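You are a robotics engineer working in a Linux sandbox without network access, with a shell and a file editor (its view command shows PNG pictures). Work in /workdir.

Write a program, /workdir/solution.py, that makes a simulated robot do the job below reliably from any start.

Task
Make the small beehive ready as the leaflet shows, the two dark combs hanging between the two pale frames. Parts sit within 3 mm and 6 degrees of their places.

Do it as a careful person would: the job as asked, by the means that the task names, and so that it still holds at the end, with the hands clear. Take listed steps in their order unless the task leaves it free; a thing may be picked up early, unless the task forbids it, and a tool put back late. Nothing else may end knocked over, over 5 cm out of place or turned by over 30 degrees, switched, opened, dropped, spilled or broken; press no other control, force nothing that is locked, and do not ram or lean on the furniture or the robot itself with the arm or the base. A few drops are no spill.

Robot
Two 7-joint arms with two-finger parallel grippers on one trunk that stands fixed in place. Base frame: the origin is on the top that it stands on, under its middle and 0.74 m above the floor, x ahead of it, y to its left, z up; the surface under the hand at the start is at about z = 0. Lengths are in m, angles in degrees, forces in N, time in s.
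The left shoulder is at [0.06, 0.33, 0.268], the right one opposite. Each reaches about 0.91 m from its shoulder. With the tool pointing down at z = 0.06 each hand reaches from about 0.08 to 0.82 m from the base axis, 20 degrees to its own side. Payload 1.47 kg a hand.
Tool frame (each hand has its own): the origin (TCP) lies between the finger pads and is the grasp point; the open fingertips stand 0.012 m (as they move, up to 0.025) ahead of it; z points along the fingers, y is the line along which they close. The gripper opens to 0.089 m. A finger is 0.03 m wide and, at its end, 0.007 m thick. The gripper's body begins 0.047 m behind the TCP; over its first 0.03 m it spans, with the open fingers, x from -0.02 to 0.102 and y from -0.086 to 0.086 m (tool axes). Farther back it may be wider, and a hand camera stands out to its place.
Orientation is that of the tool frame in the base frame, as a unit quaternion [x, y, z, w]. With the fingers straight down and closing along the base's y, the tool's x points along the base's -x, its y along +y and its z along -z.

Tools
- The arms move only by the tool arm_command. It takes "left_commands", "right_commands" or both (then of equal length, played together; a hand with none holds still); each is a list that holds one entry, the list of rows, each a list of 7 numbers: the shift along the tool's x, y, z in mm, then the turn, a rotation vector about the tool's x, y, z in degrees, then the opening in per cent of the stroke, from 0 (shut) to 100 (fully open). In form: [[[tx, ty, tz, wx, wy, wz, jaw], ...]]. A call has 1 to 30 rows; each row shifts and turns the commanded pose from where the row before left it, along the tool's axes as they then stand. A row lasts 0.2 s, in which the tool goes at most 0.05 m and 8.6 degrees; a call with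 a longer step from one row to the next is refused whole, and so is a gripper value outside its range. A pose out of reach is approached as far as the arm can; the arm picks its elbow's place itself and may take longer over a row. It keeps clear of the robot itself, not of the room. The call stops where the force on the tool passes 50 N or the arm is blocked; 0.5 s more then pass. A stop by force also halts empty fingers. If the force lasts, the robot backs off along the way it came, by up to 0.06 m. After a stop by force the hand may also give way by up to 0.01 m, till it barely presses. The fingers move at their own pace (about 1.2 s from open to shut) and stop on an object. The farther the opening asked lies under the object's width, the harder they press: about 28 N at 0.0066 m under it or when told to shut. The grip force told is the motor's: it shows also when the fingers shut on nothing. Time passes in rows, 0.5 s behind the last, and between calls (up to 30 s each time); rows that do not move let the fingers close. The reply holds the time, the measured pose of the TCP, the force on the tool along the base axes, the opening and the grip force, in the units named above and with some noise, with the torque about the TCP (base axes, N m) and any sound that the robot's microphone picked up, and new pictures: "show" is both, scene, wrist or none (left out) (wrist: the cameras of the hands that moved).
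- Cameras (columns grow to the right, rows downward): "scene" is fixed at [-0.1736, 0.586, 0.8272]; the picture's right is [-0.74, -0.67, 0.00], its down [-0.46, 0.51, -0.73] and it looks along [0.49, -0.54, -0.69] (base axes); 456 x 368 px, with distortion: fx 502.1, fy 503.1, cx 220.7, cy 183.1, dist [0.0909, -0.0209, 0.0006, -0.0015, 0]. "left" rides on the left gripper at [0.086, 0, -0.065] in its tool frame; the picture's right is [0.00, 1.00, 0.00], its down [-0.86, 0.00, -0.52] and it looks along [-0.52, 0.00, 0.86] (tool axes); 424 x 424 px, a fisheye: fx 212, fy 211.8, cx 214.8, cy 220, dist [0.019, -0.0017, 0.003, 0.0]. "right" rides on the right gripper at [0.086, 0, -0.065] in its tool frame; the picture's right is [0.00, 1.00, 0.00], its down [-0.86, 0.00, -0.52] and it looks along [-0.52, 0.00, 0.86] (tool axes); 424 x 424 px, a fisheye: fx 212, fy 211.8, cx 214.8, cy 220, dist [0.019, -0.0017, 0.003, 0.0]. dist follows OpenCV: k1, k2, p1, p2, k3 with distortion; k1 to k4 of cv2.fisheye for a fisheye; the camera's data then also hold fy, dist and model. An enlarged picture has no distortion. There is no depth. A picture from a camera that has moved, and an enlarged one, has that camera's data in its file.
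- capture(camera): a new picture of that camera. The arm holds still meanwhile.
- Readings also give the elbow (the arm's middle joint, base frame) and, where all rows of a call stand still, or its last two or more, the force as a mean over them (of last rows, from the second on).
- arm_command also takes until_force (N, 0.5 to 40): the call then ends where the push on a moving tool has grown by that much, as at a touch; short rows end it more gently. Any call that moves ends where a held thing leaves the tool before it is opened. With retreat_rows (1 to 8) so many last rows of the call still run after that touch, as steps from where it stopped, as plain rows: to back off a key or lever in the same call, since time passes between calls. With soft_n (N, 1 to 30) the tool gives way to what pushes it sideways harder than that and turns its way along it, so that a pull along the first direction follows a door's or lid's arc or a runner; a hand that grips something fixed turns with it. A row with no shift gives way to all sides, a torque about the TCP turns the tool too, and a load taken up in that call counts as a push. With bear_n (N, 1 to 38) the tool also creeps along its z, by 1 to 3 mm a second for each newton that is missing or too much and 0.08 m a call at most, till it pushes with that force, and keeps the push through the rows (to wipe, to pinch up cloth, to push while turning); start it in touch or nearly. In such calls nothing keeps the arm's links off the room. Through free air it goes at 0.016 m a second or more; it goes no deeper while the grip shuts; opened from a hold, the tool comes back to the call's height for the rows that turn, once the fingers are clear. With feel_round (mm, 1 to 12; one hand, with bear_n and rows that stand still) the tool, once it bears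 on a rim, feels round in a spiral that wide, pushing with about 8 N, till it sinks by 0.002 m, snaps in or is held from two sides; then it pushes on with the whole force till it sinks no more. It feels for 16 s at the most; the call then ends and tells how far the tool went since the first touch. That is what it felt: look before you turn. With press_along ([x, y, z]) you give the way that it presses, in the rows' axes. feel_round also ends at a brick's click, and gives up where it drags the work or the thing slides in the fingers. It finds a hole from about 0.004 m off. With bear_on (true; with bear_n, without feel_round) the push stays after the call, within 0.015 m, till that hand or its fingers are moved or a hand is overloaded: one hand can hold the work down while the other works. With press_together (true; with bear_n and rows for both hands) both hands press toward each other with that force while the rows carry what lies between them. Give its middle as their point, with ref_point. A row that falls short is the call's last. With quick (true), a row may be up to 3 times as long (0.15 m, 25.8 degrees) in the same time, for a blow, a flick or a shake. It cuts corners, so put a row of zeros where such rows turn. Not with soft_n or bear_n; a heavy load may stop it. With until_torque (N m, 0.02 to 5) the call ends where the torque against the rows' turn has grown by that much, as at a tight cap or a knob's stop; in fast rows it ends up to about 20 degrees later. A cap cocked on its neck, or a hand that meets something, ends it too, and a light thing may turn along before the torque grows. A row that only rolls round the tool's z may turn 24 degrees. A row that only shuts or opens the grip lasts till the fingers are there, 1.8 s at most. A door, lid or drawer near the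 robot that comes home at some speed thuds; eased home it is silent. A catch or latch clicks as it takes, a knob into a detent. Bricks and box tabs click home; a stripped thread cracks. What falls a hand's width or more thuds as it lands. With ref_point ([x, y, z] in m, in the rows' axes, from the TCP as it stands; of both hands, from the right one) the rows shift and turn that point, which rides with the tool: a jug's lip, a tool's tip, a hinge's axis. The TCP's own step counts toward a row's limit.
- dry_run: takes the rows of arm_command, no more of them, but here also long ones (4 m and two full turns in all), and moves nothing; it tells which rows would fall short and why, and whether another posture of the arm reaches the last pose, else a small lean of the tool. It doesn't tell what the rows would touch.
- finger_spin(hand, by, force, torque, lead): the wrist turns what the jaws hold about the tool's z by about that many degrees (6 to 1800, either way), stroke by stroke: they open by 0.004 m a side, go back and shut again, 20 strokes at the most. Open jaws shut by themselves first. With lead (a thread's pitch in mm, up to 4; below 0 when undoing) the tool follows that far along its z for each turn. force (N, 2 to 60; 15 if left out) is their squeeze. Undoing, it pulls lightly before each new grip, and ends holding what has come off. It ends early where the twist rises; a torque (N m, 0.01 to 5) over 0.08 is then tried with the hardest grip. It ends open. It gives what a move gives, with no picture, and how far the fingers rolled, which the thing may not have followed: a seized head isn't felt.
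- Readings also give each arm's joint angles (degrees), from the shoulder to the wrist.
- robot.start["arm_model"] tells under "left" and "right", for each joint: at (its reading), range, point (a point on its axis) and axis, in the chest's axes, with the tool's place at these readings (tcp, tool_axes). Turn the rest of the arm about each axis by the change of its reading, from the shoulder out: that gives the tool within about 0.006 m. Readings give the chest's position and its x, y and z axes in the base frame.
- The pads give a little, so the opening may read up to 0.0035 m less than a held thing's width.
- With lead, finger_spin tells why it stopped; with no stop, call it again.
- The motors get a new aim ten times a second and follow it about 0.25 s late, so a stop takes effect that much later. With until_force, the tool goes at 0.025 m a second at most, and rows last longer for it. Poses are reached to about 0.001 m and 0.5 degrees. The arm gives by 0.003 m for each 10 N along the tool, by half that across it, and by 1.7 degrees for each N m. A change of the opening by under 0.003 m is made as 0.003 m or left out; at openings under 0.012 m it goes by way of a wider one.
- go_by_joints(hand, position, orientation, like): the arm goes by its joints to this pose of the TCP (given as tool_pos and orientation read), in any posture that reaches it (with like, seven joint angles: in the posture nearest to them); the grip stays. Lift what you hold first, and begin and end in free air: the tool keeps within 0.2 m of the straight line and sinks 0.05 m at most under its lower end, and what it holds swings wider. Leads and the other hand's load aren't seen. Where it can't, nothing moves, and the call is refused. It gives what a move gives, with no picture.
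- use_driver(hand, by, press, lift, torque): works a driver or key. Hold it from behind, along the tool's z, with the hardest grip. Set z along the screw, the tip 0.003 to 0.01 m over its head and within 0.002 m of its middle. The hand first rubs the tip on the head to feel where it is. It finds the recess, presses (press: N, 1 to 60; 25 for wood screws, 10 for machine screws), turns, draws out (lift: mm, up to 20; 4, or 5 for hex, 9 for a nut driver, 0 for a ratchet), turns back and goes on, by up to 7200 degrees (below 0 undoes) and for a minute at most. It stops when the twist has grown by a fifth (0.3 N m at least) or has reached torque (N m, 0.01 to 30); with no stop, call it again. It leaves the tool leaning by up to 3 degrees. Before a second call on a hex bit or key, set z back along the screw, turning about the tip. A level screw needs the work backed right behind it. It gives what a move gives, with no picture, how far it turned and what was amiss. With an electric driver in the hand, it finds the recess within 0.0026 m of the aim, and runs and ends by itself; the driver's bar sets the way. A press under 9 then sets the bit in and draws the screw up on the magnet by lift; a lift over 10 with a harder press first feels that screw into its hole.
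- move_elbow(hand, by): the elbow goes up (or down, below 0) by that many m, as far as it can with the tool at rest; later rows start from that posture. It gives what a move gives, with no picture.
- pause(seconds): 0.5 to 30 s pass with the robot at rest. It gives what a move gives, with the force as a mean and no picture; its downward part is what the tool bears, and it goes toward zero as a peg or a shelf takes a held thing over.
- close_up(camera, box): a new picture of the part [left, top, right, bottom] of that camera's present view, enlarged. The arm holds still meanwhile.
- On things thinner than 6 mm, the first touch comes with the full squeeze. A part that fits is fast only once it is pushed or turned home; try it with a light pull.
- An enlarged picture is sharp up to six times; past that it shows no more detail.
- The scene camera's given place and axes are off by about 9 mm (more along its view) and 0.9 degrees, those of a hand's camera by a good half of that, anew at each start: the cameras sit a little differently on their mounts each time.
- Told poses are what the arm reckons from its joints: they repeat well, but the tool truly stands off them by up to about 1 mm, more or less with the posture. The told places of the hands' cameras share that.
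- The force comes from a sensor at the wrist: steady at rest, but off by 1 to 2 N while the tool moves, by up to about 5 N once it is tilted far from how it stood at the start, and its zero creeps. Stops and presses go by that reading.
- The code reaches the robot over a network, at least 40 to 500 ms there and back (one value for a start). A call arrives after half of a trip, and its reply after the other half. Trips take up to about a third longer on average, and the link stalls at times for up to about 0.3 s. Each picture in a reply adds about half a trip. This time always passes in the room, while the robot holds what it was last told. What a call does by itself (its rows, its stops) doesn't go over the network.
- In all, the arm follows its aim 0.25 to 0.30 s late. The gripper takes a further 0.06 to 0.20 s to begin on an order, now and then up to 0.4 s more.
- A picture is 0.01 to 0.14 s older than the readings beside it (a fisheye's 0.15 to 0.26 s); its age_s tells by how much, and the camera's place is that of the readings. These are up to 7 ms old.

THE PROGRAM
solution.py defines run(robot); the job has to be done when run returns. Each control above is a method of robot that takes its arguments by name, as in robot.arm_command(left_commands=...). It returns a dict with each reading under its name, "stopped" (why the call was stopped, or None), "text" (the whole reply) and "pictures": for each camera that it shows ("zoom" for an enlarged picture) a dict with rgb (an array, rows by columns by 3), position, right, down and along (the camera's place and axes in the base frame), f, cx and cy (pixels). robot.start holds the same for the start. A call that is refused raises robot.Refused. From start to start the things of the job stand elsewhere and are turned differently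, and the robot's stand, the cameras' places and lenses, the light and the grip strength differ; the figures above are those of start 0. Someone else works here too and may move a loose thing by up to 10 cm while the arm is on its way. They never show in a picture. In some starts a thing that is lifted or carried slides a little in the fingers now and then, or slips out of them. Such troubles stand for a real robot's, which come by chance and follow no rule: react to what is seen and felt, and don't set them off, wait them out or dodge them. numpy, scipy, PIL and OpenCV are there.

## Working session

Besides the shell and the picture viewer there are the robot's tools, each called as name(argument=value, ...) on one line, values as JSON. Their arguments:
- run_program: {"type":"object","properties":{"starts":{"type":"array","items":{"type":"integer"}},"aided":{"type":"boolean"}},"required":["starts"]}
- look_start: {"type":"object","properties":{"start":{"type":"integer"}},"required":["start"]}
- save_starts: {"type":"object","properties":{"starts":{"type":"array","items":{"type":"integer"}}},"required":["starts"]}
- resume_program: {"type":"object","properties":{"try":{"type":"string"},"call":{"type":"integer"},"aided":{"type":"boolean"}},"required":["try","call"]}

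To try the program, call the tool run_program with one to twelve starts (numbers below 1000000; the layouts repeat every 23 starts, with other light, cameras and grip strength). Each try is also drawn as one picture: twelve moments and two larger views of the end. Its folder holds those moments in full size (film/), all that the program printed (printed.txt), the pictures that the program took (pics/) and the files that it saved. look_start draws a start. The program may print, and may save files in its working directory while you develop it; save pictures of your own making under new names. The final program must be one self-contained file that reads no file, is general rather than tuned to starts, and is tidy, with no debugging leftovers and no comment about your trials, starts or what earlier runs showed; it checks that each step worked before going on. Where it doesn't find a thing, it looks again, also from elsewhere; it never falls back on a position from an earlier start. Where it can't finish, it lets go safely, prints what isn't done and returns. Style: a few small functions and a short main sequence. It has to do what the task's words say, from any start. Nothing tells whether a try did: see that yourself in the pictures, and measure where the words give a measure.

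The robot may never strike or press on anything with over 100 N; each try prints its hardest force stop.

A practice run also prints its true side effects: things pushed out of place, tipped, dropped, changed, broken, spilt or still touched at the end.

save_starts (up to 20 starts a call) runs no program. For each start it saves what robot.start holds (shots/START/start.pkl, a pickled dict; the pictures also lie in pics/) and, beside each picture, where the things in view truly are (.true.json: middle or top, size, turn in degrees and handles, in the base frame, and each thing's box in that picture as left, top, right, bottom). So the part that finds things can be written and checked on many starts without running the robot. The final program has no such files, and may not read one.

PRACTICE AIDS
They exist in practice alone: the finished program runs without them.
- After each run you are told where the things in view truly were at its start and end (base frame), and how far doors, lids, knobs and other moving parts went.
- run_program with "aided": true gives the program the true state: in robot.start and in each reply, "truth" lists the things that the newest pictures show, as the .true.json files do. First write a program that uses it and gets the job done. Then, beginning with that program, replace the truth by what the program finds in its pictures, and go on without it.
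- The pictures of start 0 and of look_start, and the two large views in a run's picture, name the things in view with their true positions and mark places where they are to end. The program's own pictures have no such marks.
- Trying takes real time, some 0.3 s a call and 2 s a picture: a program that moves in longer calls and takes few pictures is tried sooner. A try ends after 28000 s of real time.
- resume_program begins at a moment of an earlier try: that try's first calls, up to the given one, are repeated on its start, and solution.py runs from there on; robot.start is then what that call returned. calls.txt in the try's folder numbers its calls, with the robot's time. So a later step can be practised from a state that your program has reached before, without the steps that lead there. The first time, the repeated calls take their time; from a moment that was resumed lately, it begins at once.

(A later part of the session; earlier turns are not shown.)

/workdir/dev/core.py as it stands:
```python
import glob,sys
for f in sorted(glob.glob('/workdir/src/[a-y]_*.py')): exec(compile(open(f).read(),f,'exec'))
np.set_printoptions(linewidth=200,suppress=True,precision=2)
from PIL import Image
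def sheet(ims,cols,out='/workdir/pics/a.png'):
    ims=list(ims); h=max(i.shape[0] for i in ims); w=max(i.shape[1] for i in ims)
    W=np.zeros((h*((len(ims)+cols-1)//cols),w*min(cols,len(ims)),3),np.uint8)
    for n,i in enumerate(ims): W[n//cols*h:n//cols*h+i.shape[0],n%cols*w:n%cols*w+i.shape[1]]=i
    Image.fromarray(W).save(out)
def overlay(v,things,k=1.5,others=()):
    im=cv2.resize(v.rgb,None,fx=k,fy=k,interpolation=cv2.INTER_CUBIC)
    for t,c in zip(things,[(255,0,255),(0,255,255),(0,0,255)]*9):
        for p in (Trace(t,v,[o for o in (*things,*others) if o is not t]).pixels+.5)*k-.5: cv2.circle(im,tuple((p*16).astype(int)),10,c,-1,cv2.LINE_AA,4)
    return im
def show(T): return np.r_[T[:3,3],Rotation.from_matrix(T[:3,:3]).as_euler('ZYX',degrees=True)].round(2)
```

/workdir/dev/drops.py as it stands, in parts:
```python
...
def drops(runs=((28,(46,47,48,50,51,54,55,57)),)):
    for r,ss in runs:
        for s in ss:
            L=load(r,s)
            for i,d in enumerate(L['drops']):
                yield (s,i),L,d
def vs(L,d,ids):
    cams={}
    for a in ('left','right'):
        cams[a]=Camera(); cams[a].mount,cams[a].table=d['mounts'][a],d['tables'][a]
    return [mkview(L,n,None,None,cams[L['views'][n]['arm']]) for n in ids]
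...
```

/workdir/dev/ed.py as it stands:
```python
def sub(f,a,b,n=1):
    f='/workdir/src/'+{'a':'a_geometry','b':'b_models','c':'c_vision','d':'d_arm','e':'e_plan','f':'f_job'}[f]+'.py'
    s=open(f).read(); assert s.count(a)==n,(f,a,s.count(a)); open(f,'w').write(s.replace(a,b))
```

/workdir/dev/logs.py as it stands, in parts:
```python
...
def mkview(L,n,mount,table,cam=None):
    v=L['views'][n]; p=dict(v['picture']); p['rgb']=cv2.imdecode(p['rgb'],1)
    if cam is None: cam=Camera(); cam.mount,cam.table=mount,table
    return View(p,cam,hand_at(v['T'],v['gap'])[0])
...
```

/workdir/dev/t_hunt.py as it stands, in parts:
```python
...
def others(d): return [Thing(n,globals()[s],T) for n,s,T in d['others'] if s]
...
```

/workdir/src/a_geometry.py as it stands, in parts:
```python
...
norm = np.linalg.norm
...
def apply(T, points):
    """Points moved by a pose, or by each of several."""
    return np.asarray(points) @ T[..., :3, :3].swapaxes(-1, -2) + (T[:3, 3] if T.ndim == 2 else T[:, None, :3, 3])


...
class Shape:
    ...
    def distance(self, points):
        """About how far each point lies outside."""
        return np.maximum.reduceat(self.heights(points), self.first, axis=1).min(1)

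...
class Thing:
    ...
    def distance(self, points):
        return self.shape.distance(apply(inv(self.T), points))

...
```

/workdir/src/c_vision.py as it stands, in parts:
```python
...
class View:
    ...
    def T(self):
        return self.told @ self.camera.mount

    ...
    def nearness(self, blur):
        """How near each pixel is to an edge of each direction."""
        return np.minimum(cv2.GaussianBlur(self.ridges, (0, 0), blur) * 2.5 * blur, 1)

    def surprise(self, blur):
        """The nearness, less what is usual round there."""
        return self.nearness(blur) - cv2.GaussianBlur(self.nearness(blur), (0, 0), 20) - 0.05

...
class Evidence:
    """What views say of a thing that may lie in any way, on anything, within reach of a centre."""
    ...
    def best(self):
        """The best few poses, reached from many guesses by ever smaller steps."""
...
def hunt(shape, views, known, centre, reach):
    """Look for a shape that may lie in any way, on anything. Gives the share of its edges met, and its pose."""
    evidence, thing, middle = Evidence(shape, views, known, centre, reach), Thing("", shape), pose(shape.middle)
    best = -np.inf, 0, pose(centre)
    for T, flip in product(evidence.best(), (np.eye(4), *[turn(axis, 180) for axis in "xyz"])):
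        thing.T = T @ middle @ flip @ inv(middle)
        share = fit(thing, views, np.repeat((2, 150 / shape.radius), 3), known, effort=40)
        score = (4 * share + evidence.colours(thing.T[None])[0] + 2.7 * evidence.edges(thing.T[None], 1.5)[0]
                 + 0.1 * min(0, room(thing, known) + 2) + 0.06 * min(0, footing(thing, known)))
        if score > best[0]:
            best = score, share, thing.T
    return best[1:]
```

```bash
cd /workdir; cat src/f_job.py
```

```text
# ---------------------------------------------------------------- the job

REST = 150, 800
LOOKOUTS = np.array([(150, 620), (330, 580), (380, 320), (400, 50), (160, 80)])
NUDGES = sorted([(0, 0, -0.5), (0, 0, 0.5), (0, -3.5, 0), (0, 3.5, 0),
                 *[(x, y, 0) for x, y in product(range(-2, 3), repeat=2) if x * x + y * y < 5]],
                key=lambda nudge: norm(np.multiply(nudge, (1, 1, 2.2))))
ATTEMPTS = 8
SEEN = 0.4      # a thing is there if this share of its edges is met


class Part(Thing):
    """A thing with its place on a base. From the height entry down to it the way is narrow,
    and within slack of it nothing else can hold the part up."""

    def __init__(self, name, shape, base, place, entry, slack):
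        super().__init__(name, shape)
        self.base, self.entry, self.slack, self.tried, self.origin = base, entry, slack, [], None
        self.askew = shape is SLIDE
        self.fall = 7 * (shape in (COMB, FOUNDATION))     # fingers on a frame may have no room lower down
        self.places = [shift(*place) @ turn("z", yaw) for yaw in range(0, 360, max(30, shape.period))]

    @property
    def goals(self):
        return [shift(z=self.fall) @ self.base.T @ place for place in self.places]

    def seated(self):
        return self.known and self.base.known and any(
            self.shape.distance(apply(inv(self.base.T @ place), self.points)).max() < 2.2 for place in self.places)


class Bench:
    """The two arms and all that stands on the table."""

    def __init__(self, robot):
        self.arms = Arm(robot, "left", 1), Arm(robot, "right", -1)
        self.detours = cycle([(0, 0), (40, 50), (20, -50)])
        self.hive = hive = Thing("hive", HIVE)
        self.holder, self.leaflet = Thing("frame holder", HOLDER), Thing("leaflet", LEAFLET)
        self.cage_stand = Thing("cage stand", CAGE_STAND)
        self.excluder = Part("queen excluder", EXCLUDER, hive, (48, 0, 12.5), 89, 10)
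        self.trough = Part("feeder trough", TROUGH, hive, (81.5, 0, 12.5), 98, 10)
        self.floats = [Part("float", FLOAT, self.trough, (0, 25 * s, 3), 68, 10) for s in SIDES]
        self.frames = [Part("comb" if shape is COMB else "pale frame", shape, hive, (x, 0, 22.5), 12, 3.2)
                       for shape, x in zip((FOUNDATION, COMB, COMB, FOUNDATION), FRAME_PLACES)]
        self.slide = Part("entrance slide", SLIDE, hive, (-40, -68.6, 11.5), 38, 10)
        self.crown = Part("crown board", CROWN, hive, (0, 0, 112.3), 8, 3.5)
        self.bung = Part("feed bung", BUNG, self.crown, (81.6, 0, 0.3), 6.5, 2.8)
        self.cage = Part("queen cage", CAGE, self.crown, (-31.2, 0, -33), 40, 10)
        self.roof = Part("roof", ROOF, hive, (0, 0, 106), 15, 7)
        self.parts = [self.excluder, self.trough, *self.floats, *self.frames, self.slide,
                      self.crown, self.bung, self.cage, self.roof]
        self.things = [Thing("stand", STAND, np.eye(4)), hive, self.holder, self.leaflet, self.cage_stand, *self.parts]
        self.excluder.local, self.excluder.carrier = shift(-67.5, 0, 12), self.holder
        for frame, x in zip(self.frames, HOLDER_PLACES):
            frame.local, frame.carrier = shift(x, 0, 18), self.holder

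    def others(self, *left_out):
        return [thing for thing in self.things if thing.known and thing not in left_out]

    def partner(self, arm):
        return self.arms[arm is self.arms[0]]

    def travel(self, arm, *poses):
        for angles in route(arm, poses, [*self.others(arm.load), *self.partner(arm).hand]):
            arm.jump(angles)

    def look_out(self, arm, x, y):
        goal = shift(x, y * arm.side, 400) @ down(180)
        if norm(between(arm.T, goal)) > 5:
            self.travel(arm, goal)

    def park(self, arm):
        self.look_out(arm, *REST)

    def survey(self):
        """Views of the whole table, from other places than the time before."""
        views, detour = [], next(self.detours)
        for arm in self.arms:
            self.park(self.partner(arm))
            for place in LOOKOUTS + detour:
                self.look_out(arm, *place)
                views.append(arm.look())
            arm.camera.table = table_colour(views[-len(LOOKOUTS):])
            self.park(arm)
        return views

    def circle(self, arm, points):
        """Close views of these points from three sides, from as near as the arm can come."""
        self.park(self.partner(arm))
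        middle, views = points.mean(0)[:2], []
        bearing = np.degrees(np.arctan2(*(middle - arm.chain.shoulder[:2])[::-1]))
        for yaw, height in ((80, 280), (180, 240), (280, 280)):
            for place in np.linspace(middle, (380, 250 * arm.side), 6)[:4]:
                goal = shift(*place, height) @ down(bearing + yaw) @ shift(x=15)
                if strain(arm.chain, [goal], arm.gap, self.others()) < np.inf:
                    with suppress(Trouble):
                        self.travel(arm, goal)
                        views.append(arm.look(points))
                        break
        return views

    def by_distance(self, place):
        return sorted(self.arms, key=lambda arm: norm(place - arm.chain.shoulder))

    def find_all(self):
        for arm in self.arms:
            arm.move(shift(z=max(0, 400 - arm.T[2, 3])) @ arm.T, 40)
        for _ in range(3):
            views = self.survey()
            if find(self.hive, views, self.others(self.hive)) > SEEN - 0.1:
                break
        else:
            raise Trouble("the hive is not to be seen")
        find(self.leaflet, views, self.others(), range(-116, -63, 4))
        for arm in self.by_distance(self.hive.middle)[::-1]:
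            calibrate(arm.camera, self.hive, self.circle(arm, self.hive.points),
                      [view for view in views if view.camera is arm.camera])
        self.locate(views)
        if not all(part.known for part in self.parts):
            self.locate(self.survey())

    def confirm(self, thing, views):
        """Forget the place of a thing that is not there any more."""
        if thing.known and not self.follow(thing, nearest(views, thing.middle), (4, 4, 1, 0, 0, 4))[0] > SEEN:
            thing.lose()

    def seek(self, thing, views):
        if not thing.known and not find(thing, views, self.others()) > SEEN:
            thing.local = None

    def seek_frames(self, views):
        """Find the holder by the frames that it still has, and tell the combs by their colour."""
        frames = [frame for frame in self.frames if frame.carrier is self.holder]
        if not frames:
            return
        places = [frame.local[0, 3] for frame in frames]
        stocked = Thing("stocked holder", stocked_holder(places, self.excluder.carrier is self.holder), self.holder.T)
        self.holder.T = None
        self.confirm(stocked, views)
        self.seek(stocked, views)
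        if not stocked.known:
            return
        self.holder.T = shift(z=-stocked.T[2, 3]) @ stocked.T

        def darkness(x):
            bar = apply(stocked.T, [[(x, y, 106) for y in range(-40, 41, 10)]])
            return sum((sample(view.likeness("comb") - view.likeness("pale"), at) * view.inside(at)).sum()
                       for view in views for at in [view.project(bar)])

        for frame, x in zip(sorted(frames, key=lambda frame: frame.shape is COMB), sorted(places, key=darkness)):
            frame.local = shift(x, 0, 18)

    def locate(self, views):
        """Make sure of each loose thing, and search for those that are not where they were."""
        loose = [thing for thing in (self.roof, self.crown, self.trough, self.slide, self.cage, *self.floats,
                                     self.bung, self.cage_stand) if thing.carrier is None]
        before = self.hive.T
        for thing in (self.hive, *loose):
            self.confirm(thing, views)
        self.seek(self.hive, views)
        if not self.hive.known:     # a part may cover it
            self.hive.T = before
        self.seek_frames(views)
        for thing in loose:
            self.seek(thing, views)

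    def whereabouts(self, part, views):
        """The places where a part may be, those near to where it was last seen first."""
        places, last = [part.middle] if part.known else [], part.last_seen
        if last is None:
            return places
        _, T = hunt(part.shape, nearest(views, last, 5), self.others(part), last * (1, 1, 0.3), 230)
        places += [apply(T, part.shape.middle), np.minimum(last, (np.inf, np.inf, 90))]
        return sorted(places, key=lambda place: norm((place - last)[:2]) > 200)

    def track_down(self, part, places):
        """Look closely at these places, till a part is found lying there in any way."""
        part.local, part.carrier, part.askew, best = None, None, True, SEEN + 0.05
        for place in places:
            corners, views = place + (part.shape.radius + 20) * np.array(list(product(SIDES, repeat=3))), []
            for arm in self.by_distance(place):
                if len(views) < 2:
                    views += self.circle(arm, corners)
            share, T = hunt(part.shape, views, self.others(part), place, part.shape.radius + 40) if views else (0, None)
            if share > best:
                best, part.T = share, T
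            if best > SEEN + 0.2:
                break

    def measure(self, thing, views, spread, axes=None, effort=100):
        hands = [part for arm in self.arms if arm.camera is not views[-1].camera for part in arm.hand]
        return fit(thing, views, spread, [*self.others(), *hands], axes, effort)

    def follow(self, thing, views, spread, axes=None, margin=0.06):
        """Correct a known pose; a far one counts only if it fits clearly better.
        Gives the share of edges met, and how far the thing has moved."""
        start, points = thing.T, thing.points
        best, T = SEEN - 0.1, start
        for width, effort, handicap in ((np.minimum(spread, 0.6), 25, 0), (spread, 100, margin)):
            thing.T = start
            self.measure(thing, views, width, axes, effort)
            share = self.measure(thing, views, spread, axes, 0)
            if share - handicap > best:
                best, T = share, thing.T
        thing.T = T
        return np.nan if np.isnan(share) else best, norm(thing.points - points, axis=1).max()

    def take(self, arm, part, grasp):
        """Come over the part, look twice on the way to it, and grip it."""
        height, tilt = (3, 3) if part.askew else (0.5, 0.3) if part.carrier is self.holder else (2, 0.3)
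        spread = 4, 4, height, tilt, tilt, 4
        part.tried.append((arm, grasp))
        arm.grip(grasp.gap)
        if part.carrier in self.arms:
            self.travel(arm, part.T @ grasp.T, part.T @ grasp.T @ shift(z=-80))
        else:
            self.travel(arm, *approach(part.shape, part.T, grasp))
        if part is self.excluder:
            arm.move(arm.T @ shift(y=60))     # edge-on it shows too little
        views = [arm.look(part.points)]
        if self.measure(part, views, spread) < SEEN:
            raise Trouble("it is not where it was")
        arm.move(part.T @ grasp.T @ shift(z=-40))
        views.append(arm.look(part.points))
        share, moved = self.follow(part, views[1:], spread)
        if share < SEEN:
            raise Trouble("it is not where it was")
        if moved < 3:
            self.follow(part, views, spread)
        goal = part.T @ grasp.T
        arm.align(goal @ shift(z=-24))
        if not arm.slide((goal - arm.T)[:3, 3].round(), 3, until_force=4) and between(arm.T, goal)[2] > 2.5:
            raise Trouble("the fingers met something")
        arm.grip(0)
        if not grasp.width - 4.5 < arm.gap < grasp.gap - 2.5:
            raise Trouble("the grip missed")
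        if part.carrier in (None, self.holder):
            part.origin = part.T
        part.rest_on(arm)
        arm.load, arm.grasp = part, grasp
        part.local = twist(between(np.eye(4), part.local @ grasp.T) * (1, 0, 1, 0, 1, 0)) @ inv(grasp.T)

    def pick(self, arm, part, grasp):
        self.park(self.partner(arm))
        self.take(arm, part, grasp)
        self.lift(arm)

    def lift(self, arm):
        height = (lifted(arm.T, inv(arm.load.local), arm.load.shape) - arm.T)[2, 3]
        if not (arm.slide((0, 0, 24), 4) and arm.slide((0, 0, height - 24), 12)):
            raise Trouble("it did not come up")

    def let_go(self, arm):
        arm.load = None
        arm.grip(arm.grasp.gap)
        arm.move(arm.T @ shift(z=-24), 6)
        arm.move(backed(arm.T, arm.gap))

    def set_down(self, arm, T):
        """Lower the load until it rests, at about this pose, and let go."""
        part = arm.load
        tool = T @ inv(part.local)
        self.travel(arm, tool, backed(tool, arm.grasp.gap), lifted(tool, inv(part.local), part.shape))
        if arm.slide((0, 0, (tool - arm.T)[2, 3] + 20), 5, until_force=4):
            arm.slide((0, 0, -28), 1, until_force=2.5)
        part.rest_on(None)
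        self.let_go(arm)

    def slippage(self, arm, views, margin):
        """Measure the load in the fingers. Gives how far it has moved there."""
        part = arm.load
        y, z = arm.T[:3, 1], (0, 0, 1)
        axes = pose(apply(arm.T, (0, 0, 15)), Rotation.from_matrix(np.c_[np.cross(y, z), y, z]).as_matrix())
        return self.follow(part, views, (1.6, 0.6, 4.5, 0.4, 4, 5 if part.shape is FLOAT else 0.4), axes, margin)[1]

    def watch_hive(self, view):
        if self.follow(self.hive, [view], (4, 4, 0.5, 0, 0, 2))[0] < SEEN - 0.05:
            raise Trouble("the hive is not where it was")

    def sight(self, arm, place):
        """Look at the load and at its place, and correct the base's pose."""
        part = arm.load
        view = arm.look(np.r_[part.points, apply(part.base.T @ place, part.shape.points)])
        self.follow(part.base, [view], (2, 2, 0.5, 0, 0, 0.7), margin=0.1)
        return view

    def put(self, arm):
        """Bring the load over its place, see how it sits in the fingers, and ease it home."""
        part = arm.load
        place = min(part.places, key=lambda place: station(
            arm.chain, part.shape, shift(z=part.fall) @ part.base.T @ place, arm.grasp, self.others(part)))
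        lead = 0, 0, 78 * (part in self.frames)
        off_wall, lean = (-7, 4) if part is self.slide else (0, 0)

        def above(z, x=0, y=0, yaw=0, tilt=0):
            return part.base.T @ shift(x, y, z) @ place @ turn("z", yaw) @ turn("x", tilt) @ inv(part.local)

        def height():
            return (apply(part.T, lead) - apply(part.base.T @ place, lead))[2]

        def lower(z, step, force):
            return height() < z + 0.5 or arm.slide((0, 0, z - height()), step, until_force=force)

        def straighten():
            return not lean or arm.move(part.T @ turn("x", 1 - lean) @ inv(part.local))

        self.travel(arm, above(part.fall), backed(above(part.fall), arm.grasp.gap),
                    shift(10, 10, 12) @ lifted(above(0, y=off_wall), inv(part.local), part.shape))
        wide = arm.look(np.r_[part.points, self.hive.points])
        self.watch_hive(wide)
        arm.slide((-10, -10, -12))
        self.slippage(arm, [wide.carried(arm.hand[0]), self.sight(arm, place)], 0.04)
        arm.align(above(height(), y=off_wall), apply(part.local, lead))
        if not lower(part.entry + 8, 5, 5):
            raise Trouble("it met something")
        stop = next((z for z in range(part.fall, 0, -1)
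                     if room(hand_at(above(z - 1), arm.grasp.gap)[0], self.others(part)) < 0.5), -10)
        for x, y, yaw in NUDGES:
            if self.slippage(arm, [self.sight(arm, place)], 0.13) > 4:
                raise Slid("it slid in the fingers")
            arm.align(above(part.entry + 4, x, y, yaw, lean), apply(part.local, lead))
            if (lower(max(4, stop, part.entry - 14), 1.5, 3) and straighten()
                    and lower(max(4, stop), 5, 5) and lower(stop, 1, 3)):
                break
            if part.shape.period == ROUND and height() > part.slack:
                arm.feel()
            if height() < part.slack:
                break
            arm.slide((0, 0, max(2, part.entry + 4 - height())), 5)
        else:
            raise Trouble("it would not go in")
        part.carrier, part.local = part.base, place
        self.let_go(arm)

    def check(self, arm, part):
        """See that a part sits in its place."""
        if part is not self.roof:
            self.watch_hive(arm.look(self.hive.points))
        middle = part.middle
        share, _ = self.follow(part, [arm.look(part.points)], (3, 3, 3, 2, 2, 2), margin=0.25)
        if share < SEEN - 0.05 or norm(part.middle - middle) > 3.5:
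            raise Trouble("it does not sit right")

    def hand_over(self, part, giver, held, taker, grasp, T):
        """Take a part as it lies, and pass it at T to the hand that can put it in its place."""
        self.pick(giver, part, held)
        self.slippage(giver, [giver.look(part.points)], 0.13)
        self.travel(giver, T @ inv(part.local) @ shift(z=-80), T @ inv(part.local))
        part.askew = True
        self.take(taker, part, grasp)
        self.let_go(giver)
        self.park(giver)

    def relay(self, part, holds):
        """Lay a part where either hand can take it. Tells whether there is a way to."""
        shape, things = part.shape, self.others(part)
        spots = (T for T in free_spots(shape, part.T, things) if all(
            any(station(arm.chain, shape, T, hold, things) < np.inf for hold in holds) for arm in self.arms))
        _, arm, hold, spot = choose(self.arms, shape, part.T, holds, list(islice(spots, 8)), things, part.tried)
        if arm:
            self.pick(arm, part, hold)
            self.set_down(arm, spot)
        return bool(arm)

    def push(self, part):
        """Push a part out of a tight spot with the shut fingers."""
        _, arm, T, way = choose_push(self.arms, part, self.others(part))
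        if arm is None:
            raise Trouble("no arm can reach it")
        self.park(self.partner(arm))
        arm.grip(0)
        self.travel(arm, pose(way) @ T, T, backed(T, 0))
        arm.align(T @ shift(z=-24))
        arm.move(shift(z=-6) @ T, 2, until_force=3)
        arm.slide((0, 0, 1))
        start = arm.T
        arm.slide(way, 5, until_force=9)
        part.T = pose((arm.T - start)[:3, 3] * 0.9) @ part.T
        arm.slide(way * -0.06 + (0, 0, 3))
        arm.move(backed(arm.T, 0), 10)
        arm.grip(89)

    def fetch(self, part):
        """Get the part into a hand that can put it in its place."""
        for _ in range(3):
            if not (part.known and part.base.known):
                raise Trouble("it is not to be seen")
            shape, things = part.shape, self.others(part)
            _, arm, grasp, _ = choose(self.arms, shape, part.T, GRASPS[shape], part.goals, things, part.tried)
            if arm:
                return self.pick(arm, part, grasp)
            holds = SIDE_EDGES * (shape is SLIDE) + pinches(part, things, len(part.tried))
            givers = offers(self.arms, shape, [part.T], holds, things, part.tried)
            takers = offers(self.arms, shape, part.goals, GRASPS[shape], things, part.tried)
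            cost, *plan = choose_handover(givers, takers, things)
            if cost < np.inf:
                return self.hand_over(part, *plan)
            if not (givers and self.relay(part, holds)):
                self.push(part)
            self.track_down(part, [part.middle])
        raise Trouble("no arm can take it")

    def draw_back(self):
        """Raise the hands over everything, each with its load if it still has one."""
        for arm in sorted(self.arms, key=lambda arm: arm.load is not None):
            part, arm.load = arm.load, None
            if part and arm.gap > max(2, arm.grasp.width - 4.5):
                arm.load = part
                self.lift(arm)
            elif part or arm.T[2, 3] < 350:
                if part and part.carrier is arm:
                    part.lose()
                arm.grip(max(arm.opening, arm.gap + 6))
                arm.move(backed(arm.T, arm.gap), 10)

    def put_aside(self, arm):
        """Set the load down where it came from, or else on the bare table."""
        shape, origin, things = arm.load.shape, arm.load.origin, self.others(arm.load)
        self.park(self.partner(arm))
        for T in (origin, *free_spots(shape, origin, things), *free_spots(shape, arm.load.T, things)):
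            if station(arm.chain, shape, T, arm.grasp, things) < np.inf:
                return self.set_down(arm, T)
        raise Trouble("there is no room to set it down")

    def recover(self, part, trouble):
        """Get ready for a new attempt."""
        if part.known:
            part.last_seen = part.middle
        self.draw_back()
        for arm in self.arms:
            if arm.load and (isinstance(trouble, Refusal) or arm.grasp not in GRASPS[arm.load.shape]):
                self.put_aside(arm)
        if part.carrier not in self.arms:
            views = self.survey()
            self.locate(views)
            self.track_down(part, self.whereabouts(part, views))
        elif not isinstance(trouble, Slid):
            self.locate(self.survey())

    def install(self, part):
        last = None
        for _ in range(ATTEMPTS):
            try:
                if last:
                    self.recover(part, last)
                if part.carrier is None and part.seated():
                    return part.rest_on(part.base)
                if part.carrier not in self.arms:
                    self.fetch(part)
                arm = part.carrier
                self.put(arm)
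                return self.check(arm, part)
            except Trouble as trouble:
                print(f"{part.name}: {trouble}")
                last = trouble
        raise last

    def finish(self):
        """Let go of everything and take the hands away."""
        with suppress(Trouble):
            self.draw_back()
        for arm in sorted(self.arms, key=lambda arm: arm.load is None):
            with suppress(Trouble):
                if arm.load:
                    self.put_aside(arm)
                self.park(arm)


def run(robot):
    bench = Bench(robot)
    waiting = list(bench.parts)
    try:
        bench.find_all()
        while waiting:
            bench.install(waiting[0])
            waiting.pop(0)
    except Trouble as trouble:
        print(f"Stopped: {trouble}. Not done:", ", ".join(part.name for part in waiting))
    bench.finish()
```

```bash
cd /workdir/dev; cat t_hunt.py drops.py two py debug_tail.py drop2_tail.py build.py; cat /tmp/t.py
```

```text
from drops import *
import time
def others(d): return [Thing(n,globals()[s],T) for n,s,T in d['others'] if s]
if __name__=='__main__':
  half=int(sys.argv[1]); wide='wide' in sys.argv
  for n,(k,L,d) in enumerate(drops()):
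    t=d['truth']
    if not t or len(d['close'])<2 and not wide or n%2!=half: continue
    c=np.multiply(t['centre'],1000); V=vs(L,d,d['close']); th=Thing(d['name'],globals()[d['shape']]); t0=time.time(); O=others(d)
    if wide:
        V=sorted(vs(L,d,d['survey']),key=lambda v:norm((v.T[:3,3]-d['at'])[:2]))[:5]; q,th.T=hunt(th.shape,V,O,d['at']*(1,1,.3),230)
    else: q,th.T=hunt(th.shape,V,O,c+[10,-8,5],th.shape.radius+40)
    e=norm(th.middle-c),np.degrees(np.arccos(th.T[2,2])); ok=e[0]<25 if wide else e[0]<4.5 and abs(e[1]-t['tilt'])<9
    print('ok ' if ok else 'BAD',*k,d['shape'][:5],t['tilt'],'%.0fs'%(time.time()-t0),'sh %.2f sc %.1f d %.0f t %.0f'%(q,0,*e),end='')
    if 'false' in sys.argv:
        f=Thing('',th.shape); q,_=hunt(f.shape,V,O+[th],c+[10,-8,5],th.shape.radius+90); print('  false sh %.2f sc %.1f'%(q,0),end='')
    print(flush=True)
from logs import *
def drops(runs=((28,(46,47,48,50,51,54,55,57)),)):
    for r,ss in runs:
        for s in ss:
            L=load(r,s)
            for i,d in enumerate(L['drops']):
                yield (s,i),L,d
def vs(L,d,ids):
    cams={}
    for a in ('left','right'):
        cams[a]=Camera(); cams[a].mount,cams[a].table=d['mounts'][a],d['tables'][a]
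    return [mkview(L,n,None,None,cams[L['views'][n]['arm']]) for n in ids]
if __name__=='__main__':
    for k,L,d in drops():
        t=d['truth']
        print(k,d['shape'],d['at'].round(),t and (np.multiply(t['centre'],1000).round(),t['yaw'],t['tilt']),len(d['close']), t and round(norm((np.multiply(t['centre'],1000)-d['at'])[:2])))
#!/bin/bash
export OMP_NUM_THREADS=1
s=$1; shift
python3 $s 0 "$@" > /tmp/h0.txt 2>&1 &
python3 $s 1 "$@" > /tmp/h1.txt 2>&1; wait; cat /tmp/h0.txt /tmp/h1.txt | sort
#!/bin/bash
cd /workdir/dev; OMP_NUM_THREADS=1 PYTHONPATH=.:$PYTHONPATH python3 "$@"


# ================================================================ development logging
import pickle, time, traceback, sys
np.set_printoptions(linewidth=200, suppress=True, precision=1)
_L = dict(views=[], fits=[], lines=[]); _S = dict(clock=0, bench=None, truth=None, depth=0)
def _show(T): return np.r_[T[:3, 3], Rotation.from_matrix(T[:3, :3]).as_euler('ZYX', degrees=True)].round(1)
def _say(*a): _L['lines'].append('%6.1f ' % _S['clock'] + ' '.join(map(str, a)))
_NM = {'pale frame': 'foundation frame', 'comb': 'comb frame', 'float': 'cork float', 'roof': 'hive roof'}
def _watch(arm, truth):
    p = arm.load
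    if not p: _S[arm.name] = None; return
    tr = [t for t in truth if t['name'] == _NM.get(p.name, p.name)]
    if not tr: return
    t = min(tr, key=lambda t: norm(np.multiply(t['centre'], 1000) - p.middle)); c = apply(inv(arm.T), np.multiply(t['centre'], 1000))
    old = _S.get(arm.name)
    if old is None or old[0] is not p or norm(c - old[1]) > 2.2:
        _S[arm.name] = p, c
        if old and old[0] is p: _say('SLIP', p.name, 'by', c - old[1], 'tilt', t['tilt'], 'dyaw %.0f' % wrap(t['yaw'] - _show(p.T)[3], min(p.shape.period, 180)), 'z %.0f' % (1000 * t['centre'][2]))
_call = Arm.call
def _call2(self, control, **kw):
    load, self.load = self.load, None
    try: r = _call(self, control, **kw)
    finally: self.load = load
    _S['clock'] = r['clock']
    if r.get('truth'): _S['truth'] = r['truth']; _watch(self, r['truth'])
    if control in ('arm_command', 'go_by_joints'):
        rows = kw.get(self.name + '_commands', [[]])[0]
        sound = [l for l in r['text'].split('\n') if 'sound' in l.lower() or 'heard' in l.lower()]
        _say('   ', self.name[0], control[:2], len(rows), kw.get('until_force', ''), _show(self.T), 'gap %.1f' % self.gap, 'F', np.array(r[self.name + '_contact_force']),
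             np.degrees(self.angles).round().astype(int) if control[0] == 'g' else '', 'STOP ' + r['stopped'].replace('the force on the tool changed by as much as was asked', 'touch').replace('stopped in ', '').split(';')[0] if r['stopped'] else '', *sound)
    if self.load and self.gap < self.grasp.width / 2: raise Trouble("it slipped out of the fingers")
    return r
Arm.call = _call2
_vinit = View.__init__
def _vinit2(self, picture, camera, hand):
    _vinit(self, picture, camera, hand); self.n = len(_L['views'])
    p = dict(picture); p['rgb'] = cv2.imencode('.png', np.ascontiguousarray(p['rgb']))[1]
    arm = next((a for a in (_S['bench'].arms if _S['bench'] else []) if a.camera is camera), None)
    _L['views'].append(dict(picture=p, T=hand.T, gap=arm.gap if arm else 89, arm=arm and arm.name, clock=_S['clock'], truth=_S['truth']))
View.__init__ = _vinit2
_names = {id(v): k for k, v in list(globals().items()) if isinstance(v, Shape)}
_fit = fit
def fit(thing, views, spread, others=(), axes=None, effort=60, camera=None):
    T0 = thing.T; m0 = [v.camera.mount for v in views]
    q = _fit(thing, views, spread, others, axes, effort, camera)
    if not _S['depth']:
        A = shift(*apply(T0, thing.shape.middle)) if axes is None else axes
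        _say('fit#%d%s' % (len(_L['fits']), '*' if effort else ''), thing.name, [v.n for v in views], 'share %.2f' % q, 'd', between(A, thing.T @ inv(T0) @ A), 'at', _show(thing.T),
             between(np.eye(4), camera.mount).round(2) if camera else '')
        _L['fits'].append(dict(name=thing.name, shape=_names.get(id(thing.shape), 'HOLDER'), T0=T0, T=thing.T, views=[v.n for v in views], spread=spread, axes=axes, effort=effort, told=[(v.told, v.hand.T) for v in views], share=q, m0=m0,
            mounts=[v.camera.mount for v in views], tables=[v.camera.table for v in views], others=[(o.name, _names.get(id(o.shape)), o.T) for o in others if o is not thing]))
    return q
_find = find
def find(thing, views, *a, **k):
    _S['depth'] += 1; t = time.process_time()
    try: q = _find(thing, views, *a, **k)
    finally: _S['depth'] -= 1
    _say('find', thing.name, 'share %.2f' % q, None if thing.local is None else _show(thing.T), '%.1fs' % (time.process_time() - t)); return q
_hunt = hunt
def hunt(shape, views, known, centre, reach):
    _S['depth'] += 1; t = time.process_time()
    try: q, T = _hunt(shape, views, known, centre, reach); thing = Thing(_S['part'], shape, T)
    finally: _S['depth'] -= 1
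    tr = [x for v in views for x in _L['views'][v.n]['truth'] or [] if x['name'] == _NM.get(thing.name, thing.name)]
    x = min(tr, key=lambda x: norm(np.multiply(x['centre'], 1000) - centre)) if tr else None
    _say('hunt fit#%d' % len(_L['fits']), thing.name, [v.n for v in views], 'near', centre.round(), 'share %.2f' % q, thing.known and (thing.middle.round(), 'tilt %.0f' % np.degrees(np.arccos(thing.T[2, 2]))), 'true', x and (x['centre'], x['tilt']))
    _L['fits'].append(dict(name=thing.name, shape=_names[id(thing.shape)], T=thing.T, views=[v.n for v in views], centre=centre, reach=reach, share=q,
        mounts=[v.camera.mount for v in views], tables=[v.camera.table for v in views], others=[(o.name, _names.get(id(o.shape)), o.T) for o in known]))
    return q, T
def _trace(name):
    f = getattr(Bench, name)
    def g(self, *a):
        _say('--', name, *['%s(w%.0f c%.0f)' % ('grasp' if x in GRASPS[a[1].shape if name == 'pick' else a[0].shape] else 'side' if x in SIDE_EDGES else 'pinch', x.width, x.cost) if isinstance(x, Grasp) else getattr(x, 'name', '') for x in a]); return f(self, *a)
    setattr(Bench, name, g)
for _n in ('hand_over', 'relay', 'push', 'pick', 'put_aside'): _trace(_n)
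_tinit = Trouble.__init__
def _tinit2(self, *a): _tinit(self, *a); _say('TROUBLE', *a)
Trouble.__init__ = _tinit2
_binit = Bench.__init__
def _binit2(self, robot):
    _binit(self, robot); _S['bench'] = self
    if ONLY: self.parts = [p for p in self.parts if p.name.split()[-1] in ONLY]
Bench.__init__ = _binit2
_install = Bench.install
def _install2(self, part):
    _S['part'] = part.name; _say('=====', part.name, None if part.local is None else _show(part.T))
    try: _install(self, part)
    except Trouble:
        if part is self.slide and not any(a.load for a in self.arms) and SKIP: return
        raise
    e = min((between(p, inv(part.base.T) @ part.T) for p in part.places), key=lambda e: abs(e[5])); _say('done', part.name, e)
Bench.install = _install2
_run = run
class _Spy:
    def __init__(s, robot): s.r = robot
    def __getattr__(s, k):
        f = getattr(s.r, k)
        if k not in ('capture', 'close_up'): return f
        def g(**kw):
            r = f(**kw); _S['truth'] = r.get('truth'); return r
        return g
def run(robot):
    try: _run(_Spy(robot))
    except Exception as e:
        _say(traceback.format_exc() if not isinstance(e, Trouble) else ''); print('ENDED', repr(e), traceback.format_exc().split('\n')[-5:-2] if not isinstance(e, Trouble) else '')
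    finally:
        pickle.dump(_L, open('log.pkl', 'wb')); open('log.txt', 'w').write('\n'.join(_L['lines']) + '\n')

# ================================================================ test: let parts fall on purpose
ATTEMPTS = 4
_lift = Bench.lift
def _lift2(self, arm):
    part, rng = arm.load, _S['rng']
    if part not in _S['drop']: return _lift(self, arm)
    _S['drop'].remove(part)
    height = (lifted(arm.T, inv(part.local), part.shape) - arm.T)[2, 3]
    if rng.random() < 0.5:
        arm.slide((0, 0, 24), 4); arm.slide((0, 0, rng.uniform(0.4, 1) * height - 24), 12); way = np.array([0, 0, 12.])
    else:
        _lift(self, arm); way = (self.hive.middle - part.middle) * (1, 1, 0)
        arm.slide(way * rng.uniform(0, 0.5), 30); way = way / norm(way) * 25
    _say('DROP', part.name, part.middle.round(), way.round())
    arm.load = None; arm.opening = min(89, arm.grasp.width + 12)
    arm.slide(way * 3, norm(way) + 1); arm.grip(0); arm.load = part
    raise Trouble('dropped on purpose')
Bench.lift = _lift2
def _run(robot):
    b = Bench(robot); rng = _S['rng'] = np.random.default_rng(int(sum(robot.start['left_joint angles']) * 10) % 99991)
    b.find_all()
    parts, drop = GROUPS(b, int(rng.integers(0, 60)))
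    _S['drop'] = list(drop)
    for part in parts:
        try: b.install(part)
        except Trouble as t: print('FAILED', part.name); b.finish()
    b.finish()
def GROUPS(b, k):
    f = b.frames
    return [([b.trough, *b.floats], [b.trough, *b.floats]),
            ([b.excluder, f[0], f[1]], [b.excluder, f[0], f[1]][k % 4 != 0:]),
            ([b.slide, b.crown, b.bung, b.cage], [b.slide, b.bung, b.cage]),
            ([f[1], b.crown, b.cage, b.roof], [f[1], b.crown, b.cage, b.roof])][k % 4 if k % 8 < 7 else 1]
import glob,sys
s=''.join(open(f).read()+('\n' if i<9 else '') for i,f in enumerate(sorted(glob.glob('/workdir/src/[a-y]_*.py')))).rstrip('\n')+'\n'
if 'final' not in sys.argv:
    s+=open('/workdir/dev/debug_tail.py').read()+'ONLY = %r\nSKIP = %r\n'%([a for a in sys.argv[1:] if a!='skip'],'skip' in sys.argv)
open('/workdir/solution.py','w').write(s); compile(s,'solution.py','exec'); print(len(s.split('\n')),'lines')
from t_hunt import *
import resource,tracemalloc,cProfile,pstats
rss=lambda:resource.getrusage(0).ru_maxrss//1024
print(rss())
k,L,d=[x for x in drops(((28,(46,)),)) if x[2]['shape'] in('CAGE','COMB')][0]
print(rss(),d['shape'],[mkview(L,n,None,None).rgb.shape for n in d['close']])
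V=sorted(vs(L,d,d['survey']),key=lambda v:norm((v.T[:3,3]-d['at'])[:2]))[:5]
p=cProfile.Profile(); p.enable()
q=hunt(globals()[d['shape']],V,others(d),d['at']*(1,1,.3),230); print(rss())
p.disable(); pstats.Stats(p).sort_stats('cumtime').print_stats(16)
```

```bash
cd /workdir/dev; cat logs.py | head -40; python3 build.py; ./py drops.py; ls ../runs | tail -5; free -m
```

```text
from core import *
import pickle,os
def rundir(r,s): return glob.glob('/workdir/runs/%03d_start%d'%(int(r),int(s)))[0]
def load(r,s): return pickle.load(open(rundir(r,s)+'/log.pkl','rb'))
def mkview(L,n,mount,table,cam=None):
    v=L['views'][n]; p=dict(v['picture']); p['rgb']=cv2.imdecode(p['rgb'],1)
    if cam is None: cam=Camera(); cam.mount,cam.table=mount,table
    return View(p,cam,hand_at(v['T'],v['gap'])[0])
def mkfit(L,i):
    f=L['fits'][i]; V=[mkview(L,n,m,t) for n,m,t in zip(f['views'],f['mounts'],f['tables'])]
    for v,(told,hand) in zip(V,f.get('told',[])): v.told=told; v.hand.T=hand
    return Thing(f['name'],globals()[f['shape']],f['T']),V,[Thing(n,globals()[s] if s else fingers_shape(50),T) for n,s,T in f['others']],f
if __name__=='__main__':
    L=load(*sys.argv[1:3]); ims=[]; k=float(os.environ.get('K',1))
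    for a in sys.argv[3:]:
        if a[0]=='v': ims.append(cv2.resize(mkview(L,int(a[1:]),np.eye(4),None).rgb,None,fx=k,fy=k,interpolation=cv2.INTER_CUBIC)); continue
        fs=[mkfit(L,int(i)) for i in a.split('+')]
        ims.append(overlay(fs[0][1][-1],[f[0] for f in fs],k,[o for o in fs[0][2] if o.name not in [f[0].name for f in fs]]))
    sheet(ims,int(os.environ.get('C',3)))
1779 lines
(46, 0) CROWN [323. -80. 167.] (array([ 317., -141.,   75.]), -103.0, 34) 3 61
(47, 0) CAGE [ 164. -284.  174.] (array([ 165., -287.,   27.]), -130.0, 0) 0 3
(47, 1) BUNG [ 345. -356.  103.] (array([ 275., -382.,   10.]), -93.0, 180) 3 75
(47, 2) SLIDE [222. 321. 160.] (array([190., 255.,   9.]), 154.0, 90) 0 73
(47, 3) FLOAT [467. 242. 180.] (array([466., 242.,  45.]), 46.0, 0) 3 1
(47, 4) TROUGH [421. 358. 203.] (array([442., 436.,  49.]), 164.0, 0) 3 81
(47, 5) EXCLUDER [228. 436. 178.] (array([229., 436.,  61.]), -69.0, 0) 3 1
(47, 6) COMB [247. 392. 146.] (array([247., 392.,  62.]), -67.0, 0) 3 0
(47, 7) FOUNDATION [238. 182. 199.] (array([255., 118.,  21.]), -93.0, 89) 3 66
(48, 0) CROWN [ 214. -388.  167.] (array([ 245., -444.,   10.]), -22.0, 173) 3 64
(50, 0) CROWN [215.  25. 166.] (array([240.,  77., 132.]), -82.0, 0) 3 58
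(51, 0) ROOF [ 439. -548.  183.] (array([ 422., -535.,   29.]), -93.0, 0) 3 21
(51, 1) CAGE [ 319. -682.  163.] (array([ 326., -780.,   10.]), -137.0, 82) 3 98
(51, 2) BUNG [ 217. -378.  165.] (array([ 182., -215.,   10.]), -31.0, 180) 0 166
(51, 3) SLIDE [470. 114. 160.] (array([526., 153.,   5.]), -87.0, 71) 3 68
(51, 4) FLOAT [105. -41. 171.] (array([104., -39.,  45.]), 49.0, 0) 1 2
(51, 5) TROUGH [410.  -9. 203.] (array([405.,   2.,  50.]), -3.0, 90) 3 12
(51, 6) EXCLUDER [296.  99. 204.] (array([296.,  52., 109.]), -82.0, 90) 3 47
(54, 0) CAGE [ 108. -444.  158.] (array([  74., -469.,   10.]), 2.0, 82) 0 42
(54, 1) BUNG [ 213. -101.  164.] (array([ 241., -236.,   17.]), 96.0, 180) 3 138
(54, 2) SLIDE [320. 409. 160.] (array([385., 423.,   9.]), 76.0, 90) 3 66
(54, 3) FLOAT [433.  -8. 200.] (array([506., -12.,  13.]), -59.0, 100) 3 73
(54, 4) TROUGH [222. 480. 132.] (array([216., 474.,  49.]), -53.0, 0) 3 9
(54, 5) EXCLUDER [317. 325. 200.] (array([319., 327.,  61.]), -103.0, 5) 3 3
(54, 6) COMB [282. 159. 176.] (array([281., 158.,  62.]), -106.0, 0) 3 1
(54, 7) FOUNDATION [301. 237. 183.] (array([300., 238.,  62.]), -103.0, 0) 3 1
(55, 0) CAGE [ 128. -600.  182.] (array([ 163., -586.,   14.]), 110.0, 72) 3 38
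(55, 1) BUNG [ 363. -538.  165.] (array([ 339., -513.,   10.]), 43.0, 0) 3 34
(55, 2) SLIDE [410. -52. 160.] (array([350., -79.,   9.]), -62.0, 90) 3 66
(55, 3) FLOAT [ 473. -156.  154.] (array([ 473., -155.,   45.]), -106.0, 0) 3 1
(55, 4) TROUGH [378.  -8. 203.] (array([462.,  98.,  24.]), -154.0, 90) 3 135
(55, 5) EXCLUDER [210. -29. 203.] (array([374., -50.,  18.]), 57.0, 90) 3 165
(55, 6) COMB [154.  93. 152.] (array([156.,  95.,  62.]), -97.0, 0) 3 3
(55, 7) FOUNDATION [146.  14. 156.] (array([146.,  11.,  62.]), -96.0, 0) 2 3
(57, 0) ROOF [455. -67. 183.] (array([448., -67.,  32.]), -169.0, 2) 3 7
(57, 1) CAGE [ 359. -405.  169.] (array([ 342., -413.,   10.]), 111.0, 82) 3 19
(57, 2) BUNG [127. -64. 105.] (array([131., -74.,  10.]), 164.0, 0) 3 11
(57, 3) SLIDE [371. 558.  99.] (array([378., 605.,   5.]), -13.0, 71) 3 47
(57, 4) FLOAT [469. 281. 200.] (array([498., 338.,  13.]), -120.0, 100) 3 64
(57, 5) TROUGH [357. 240. 203.] (array([353., 242.,  49.]), 103.0, 0) 3 5
(57, 6) EXCLUDER [241. 442. 194.] (array([238., 441.,  61.]), -77.0, 0) 3 3
(57, 7) COMB [251. 395. 174.] (array([250., 395.,  62.]), -78.0, 0) 3 1
(57, 8) FOUNDATION [289. 253. 199.] (array([105., 182.,   9.]), 98.0, 89) 1 197
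032_start3
032_start4
032_start5
032_start8
032_start9
               total        used        free      shared  buff/cache   available
Mem:            3984         370        3096          13         754        3613
Swap:              0           0           0
```

```bash
cd /workdir/dev; cat core.py | head -20; cat > /tmp/t.py <<'E'
from t_hunt import *
import resource,tracemalloc,cProfile,pstats
rss=lambda:resource.getrusage(0).ru_maxrss//1024
print(rss())
k,L,d=[x for x in drops(((28,(47,)),)) if x[2]['shape'] in('COMB',)][0]
print(rss(),d['shape'],[mkview(L,n,None,None).rgb.shape for n in d['close']])
V=sorted(vs(L,d,d['survey']),key=lambda v:norm((v.T[:3,3]-d['at'])[:2]))[:5]
tracemalloc.start()
t0=time.time()
e=Evidence(globals()[d['shape']],V,others(d),d['at']*(1,1,.3),230); print('evidence',[x>>20 for x in tracemalloc.get_traced_memory()],time.time()-t0); tracemalloc.reset_peak()
e.best(); print('best',[x>>20 for x in tracemalloc.get_traced_memory()],time.time()-t0); tracemalloc.reset_peak()
del e
q=hunt(globals()[d['shape']],V,others(d),d['at']*(1,1,.3),230); print(rss(),[x>>20 for x in tracemalloc.get_traced_memory()],time.time()-t0)
E
./py /tmp/t.py
```

```text
import glob,sys
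for f in sorted(glob.glob('/workdir/src/[a-y]_*.py')): exec(compile(open(f).read(),f,'exec'))
np.set_printoptions(linewidth=200,suppress=True,precision=2)
from PIL import Image
def sheet(ims,cols,out='/workdir/pics/a.png'):
    ims=list(ims); h=max(i.shape[0] for i in ims); w=max(i.shape[1] for i in ims)
    W=np.zeros((h*((len(ims)+cols-1)//cols),w*min(cols,len(ims)),3),np.uint8)
    for n,i in enumerate(ims): W[n//cols*h:n//cols*h+i.shape[0],n%cols*w:n%cols*w+i.shape[1]]=i
    Image.fromarray(W).save(out)
def overlay(v,things,k=1.5,others=()):
    im=cv2.resize(v.rgb,None,fx=k,fy=k,interpolation=cv2.INTER_CUBIC)
    for t,c in zip(things,[(255,0,255),(0,255,255),(0,0,255)]*9):
        for p in (Trace(t,v,[o for o in (*things,*others) if o is not t]).pixels+.5)*k-.5: cv2.circle(im,tuple((p*16).astype(int)),10,c,-1,cv2.LINE_AA,4)
    return im
def show(T): return np.r_[T[:3,3],Rotation.from_matrix(T[:3,:3]).as_euler('ZYX',degrees=True)].round(2)
104
137 COMB [(424, 424, 3), (424, 424, 3), (424, 424, 3)]
evidence [106, 129] 2.073838949203491
best [106, 129] 24.889393091201782
297 [37, 129] 60.54778575897217
```

```bash
cd /workdir/dev; cat > /tmp/e.py <<'E'
from ed import sub
sub('c','''        return self.nearness(blur) - cv2.GaussianBlur(self.nearness(blur), (0, 0), 20) - 0.05''','''        near = self.nearness(blur)
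        return np.float16(near - cv2.GaussianBlur(near, (0, 0), 20) - 0.05)''')
sub('c','''def hunt(shape''','''def overlap(*things):
    """How much of one of two things lies inside the other."""
    return max(np.mean(a.distance(apply(b.T, b.shape.skin)) < 0) for a, b in permutations(things))


def hunt(shape''')
sub('c','''        if score > best[0]:
            best = score, share, thing.T
    return best[1:]''','''        if score > best[0] and all(overlap(thing, other) < 0.3 for other in known):
            best = score, share, thing.T
    return best[1:]''')
E
./py /tmp/e.py; (time ./two t_hunt.py false) 2>&1 | tail -50
```

```text
Still running in the background as job /tmp/bash_jobs.1000/f780e9a6dbe1 (pid 14395).
```

```bash
cat /tmp/bash_jobs.1000/f780e9a6dbe1/stdout
```

```text
BAD 55 0 CAGE 72 10s sh 0.54 sc 0.0 d 10 t 45  false sh 0.37 sc 0.0
BAD 55 7 FOUND 0 12s sh 0.76 sc 0.0 d 9 t 5  false sh 0.41 sc 0.0
ok  46 0 CROWN 34 19s sh 0.85 sc 0.0 d 1 t 34  false sh 0.65 sc 0.0
ok  47 1 BUNG 180 13s sh 0.79 sc 0.0 d 2 t 176  false sh 0.00 sc 0.0
ok  47 3 FLOAT 0 6s sh 0.73 sc 0.0 d 0 t 0  false sh 0.53 sc 0.0
ok  47 4 TROUG 0 17s sh 0.86 sc 0.0 d 1 t 0  false sh 0.40 sc 0.0
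ok  47 5 EXCLU 0 16s sh 0.76 sc 0.0 d 1 t 1  false sh 0.53 sc 0.0
ok  47 6 COMB 0 19s sh 0.70 sc 0.0 d 1 t 0  false sh 0.62 sc 0.0
ok  47 7 FOUND 89 17s sh 0.77 sc 0.0 d 2 t 89  false sh 0.58 sc 0.0
ok  48 0 CROWN 173 16s sh 0.94 sc 0.0 d 1 t 173  false sh 0.54 sc 0.0
ok  50 0 CROWN 0 21s sh 0.89 sc 0.0 d 2 t 0  false sh 0.71 sc 0.0
ok  51 0 ROOF 0 15s sh 0.77 sc 0.0 d 1 t 1  false sh 0.26 sc 0.0
ok  51 1 CAGE 82 8s sh 0.56 sc 0.0 d 1 t 84  false sh 0.38 sc 0.0
ok  51 3 SLIDE 71 17s sh 0.77 sc 0.0 d 2 t 71  false sh 0.70 sc 0.0
ok  51 5 TROUG 90 17s sh 0.67 sc 0.0 d 2 t 90  false sh 0.37 sc 0.0
ok  51 6 EXCLU 90 19s sh 0.80 sc 0.0 d 1 t 91  false sh 0.37 sc 0.0
ok  54 1 BUNG 180 13s sh 0.74 sc 0.0 d 1 t 178  false sh 0.51 sc 0.0
ok  54 2 SLIDE 90 17s sh 0.83 sc 0.0 d 2 t 92  false sh 0.59 sc 0.0
ok  54 3 FLOAT 100 11s sh 0.71 sc 0.0 d 2 t 102  false sh 0.42 sc 0.0
ok  54 4 TROUG 0 20s sh 0.78 sc 0.0 d 2 t 0  false sh 0.26 sc 0.0
ok  54 5 EXCLU 5 15s sh 0.74 sc 0.0 d 1 t 5  false sh 0.64 sc 0.0
ok  54 6 COMB 0 19s sh 0.63 sc 0.0 d 4 t 6  false sh 0.44 sc 0.0
ok  54 7 FOUND 0 19s sh 0.68 sc 0.0 d 1 t 2  false sh 0.64 sc 0.0
ok  55 1 BUNG 0 12s sh 0.61 sc 0.0 d 0 t 8  false sh 0.34 sc 0.0
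ok  55 2 SLIDE 90 16s sh 0.77 sc 0.0 d 1 t 93  false sh 0.69 sc 0.0
ok  55 3 FLOAT 0 7s sh 0.71 sc 0.0 d 1 t 0  false sh 0.29 sc 0.0
ok  55 4 TROUG 90 16s sh 0.75 sc 0.0 d 1 t 90  false sh 0.27 sc 0.0
ok  55 5 EXCLU 90 16s sh 0.80 sc 0.0 d 1 t 89  false sh 0.45 sc 0.0
ok  55 6 COMB 0 15s sh 0.72 sc 0.0 d 2 t 1  false sh 0.59 sc 0.0
ok  57 0 ROOF 2 15s sh 0.81 sc 0.0 d 1 t 1  false sh 0.35 sc 0.0
ok  57 1 CAGE 82 8s sh 0.66 sc 0.0 d 1 t 85  false sh 0.46 sc 0.0
ok  57 2 BUNG 0 12s sh 0.62 sc 0.0 d 2 t 2  false sh 0.33 sc 0.0
ok  57 3 SLIDE 71 16s sh 0.78 sc 0.0 d 2 t 71  false sh 0.66 sc 0.0
ok  57 4 FLOAT 100 11s sh 0.75 sc 0.0 d 2 t 101  false sh 0.54 sc 0.0
ok  57 5 TROUG 0 16s sh 0.82 sc 0.0 d 1 t 0  false sh 0.55 sc 0.0
ok  57 6 EXCLU 0 17s sh 0.71 sc 0.0 d 4 t 5  false sh 0.70 sc 0.0
ok  57 7 COMB 0 16s sh 0.68 sc 0.0 d 2 t 1  false sh 0.63 sc 0.0

real	10m7.092s
user	18m24.633s
sys	0m1.116s
```

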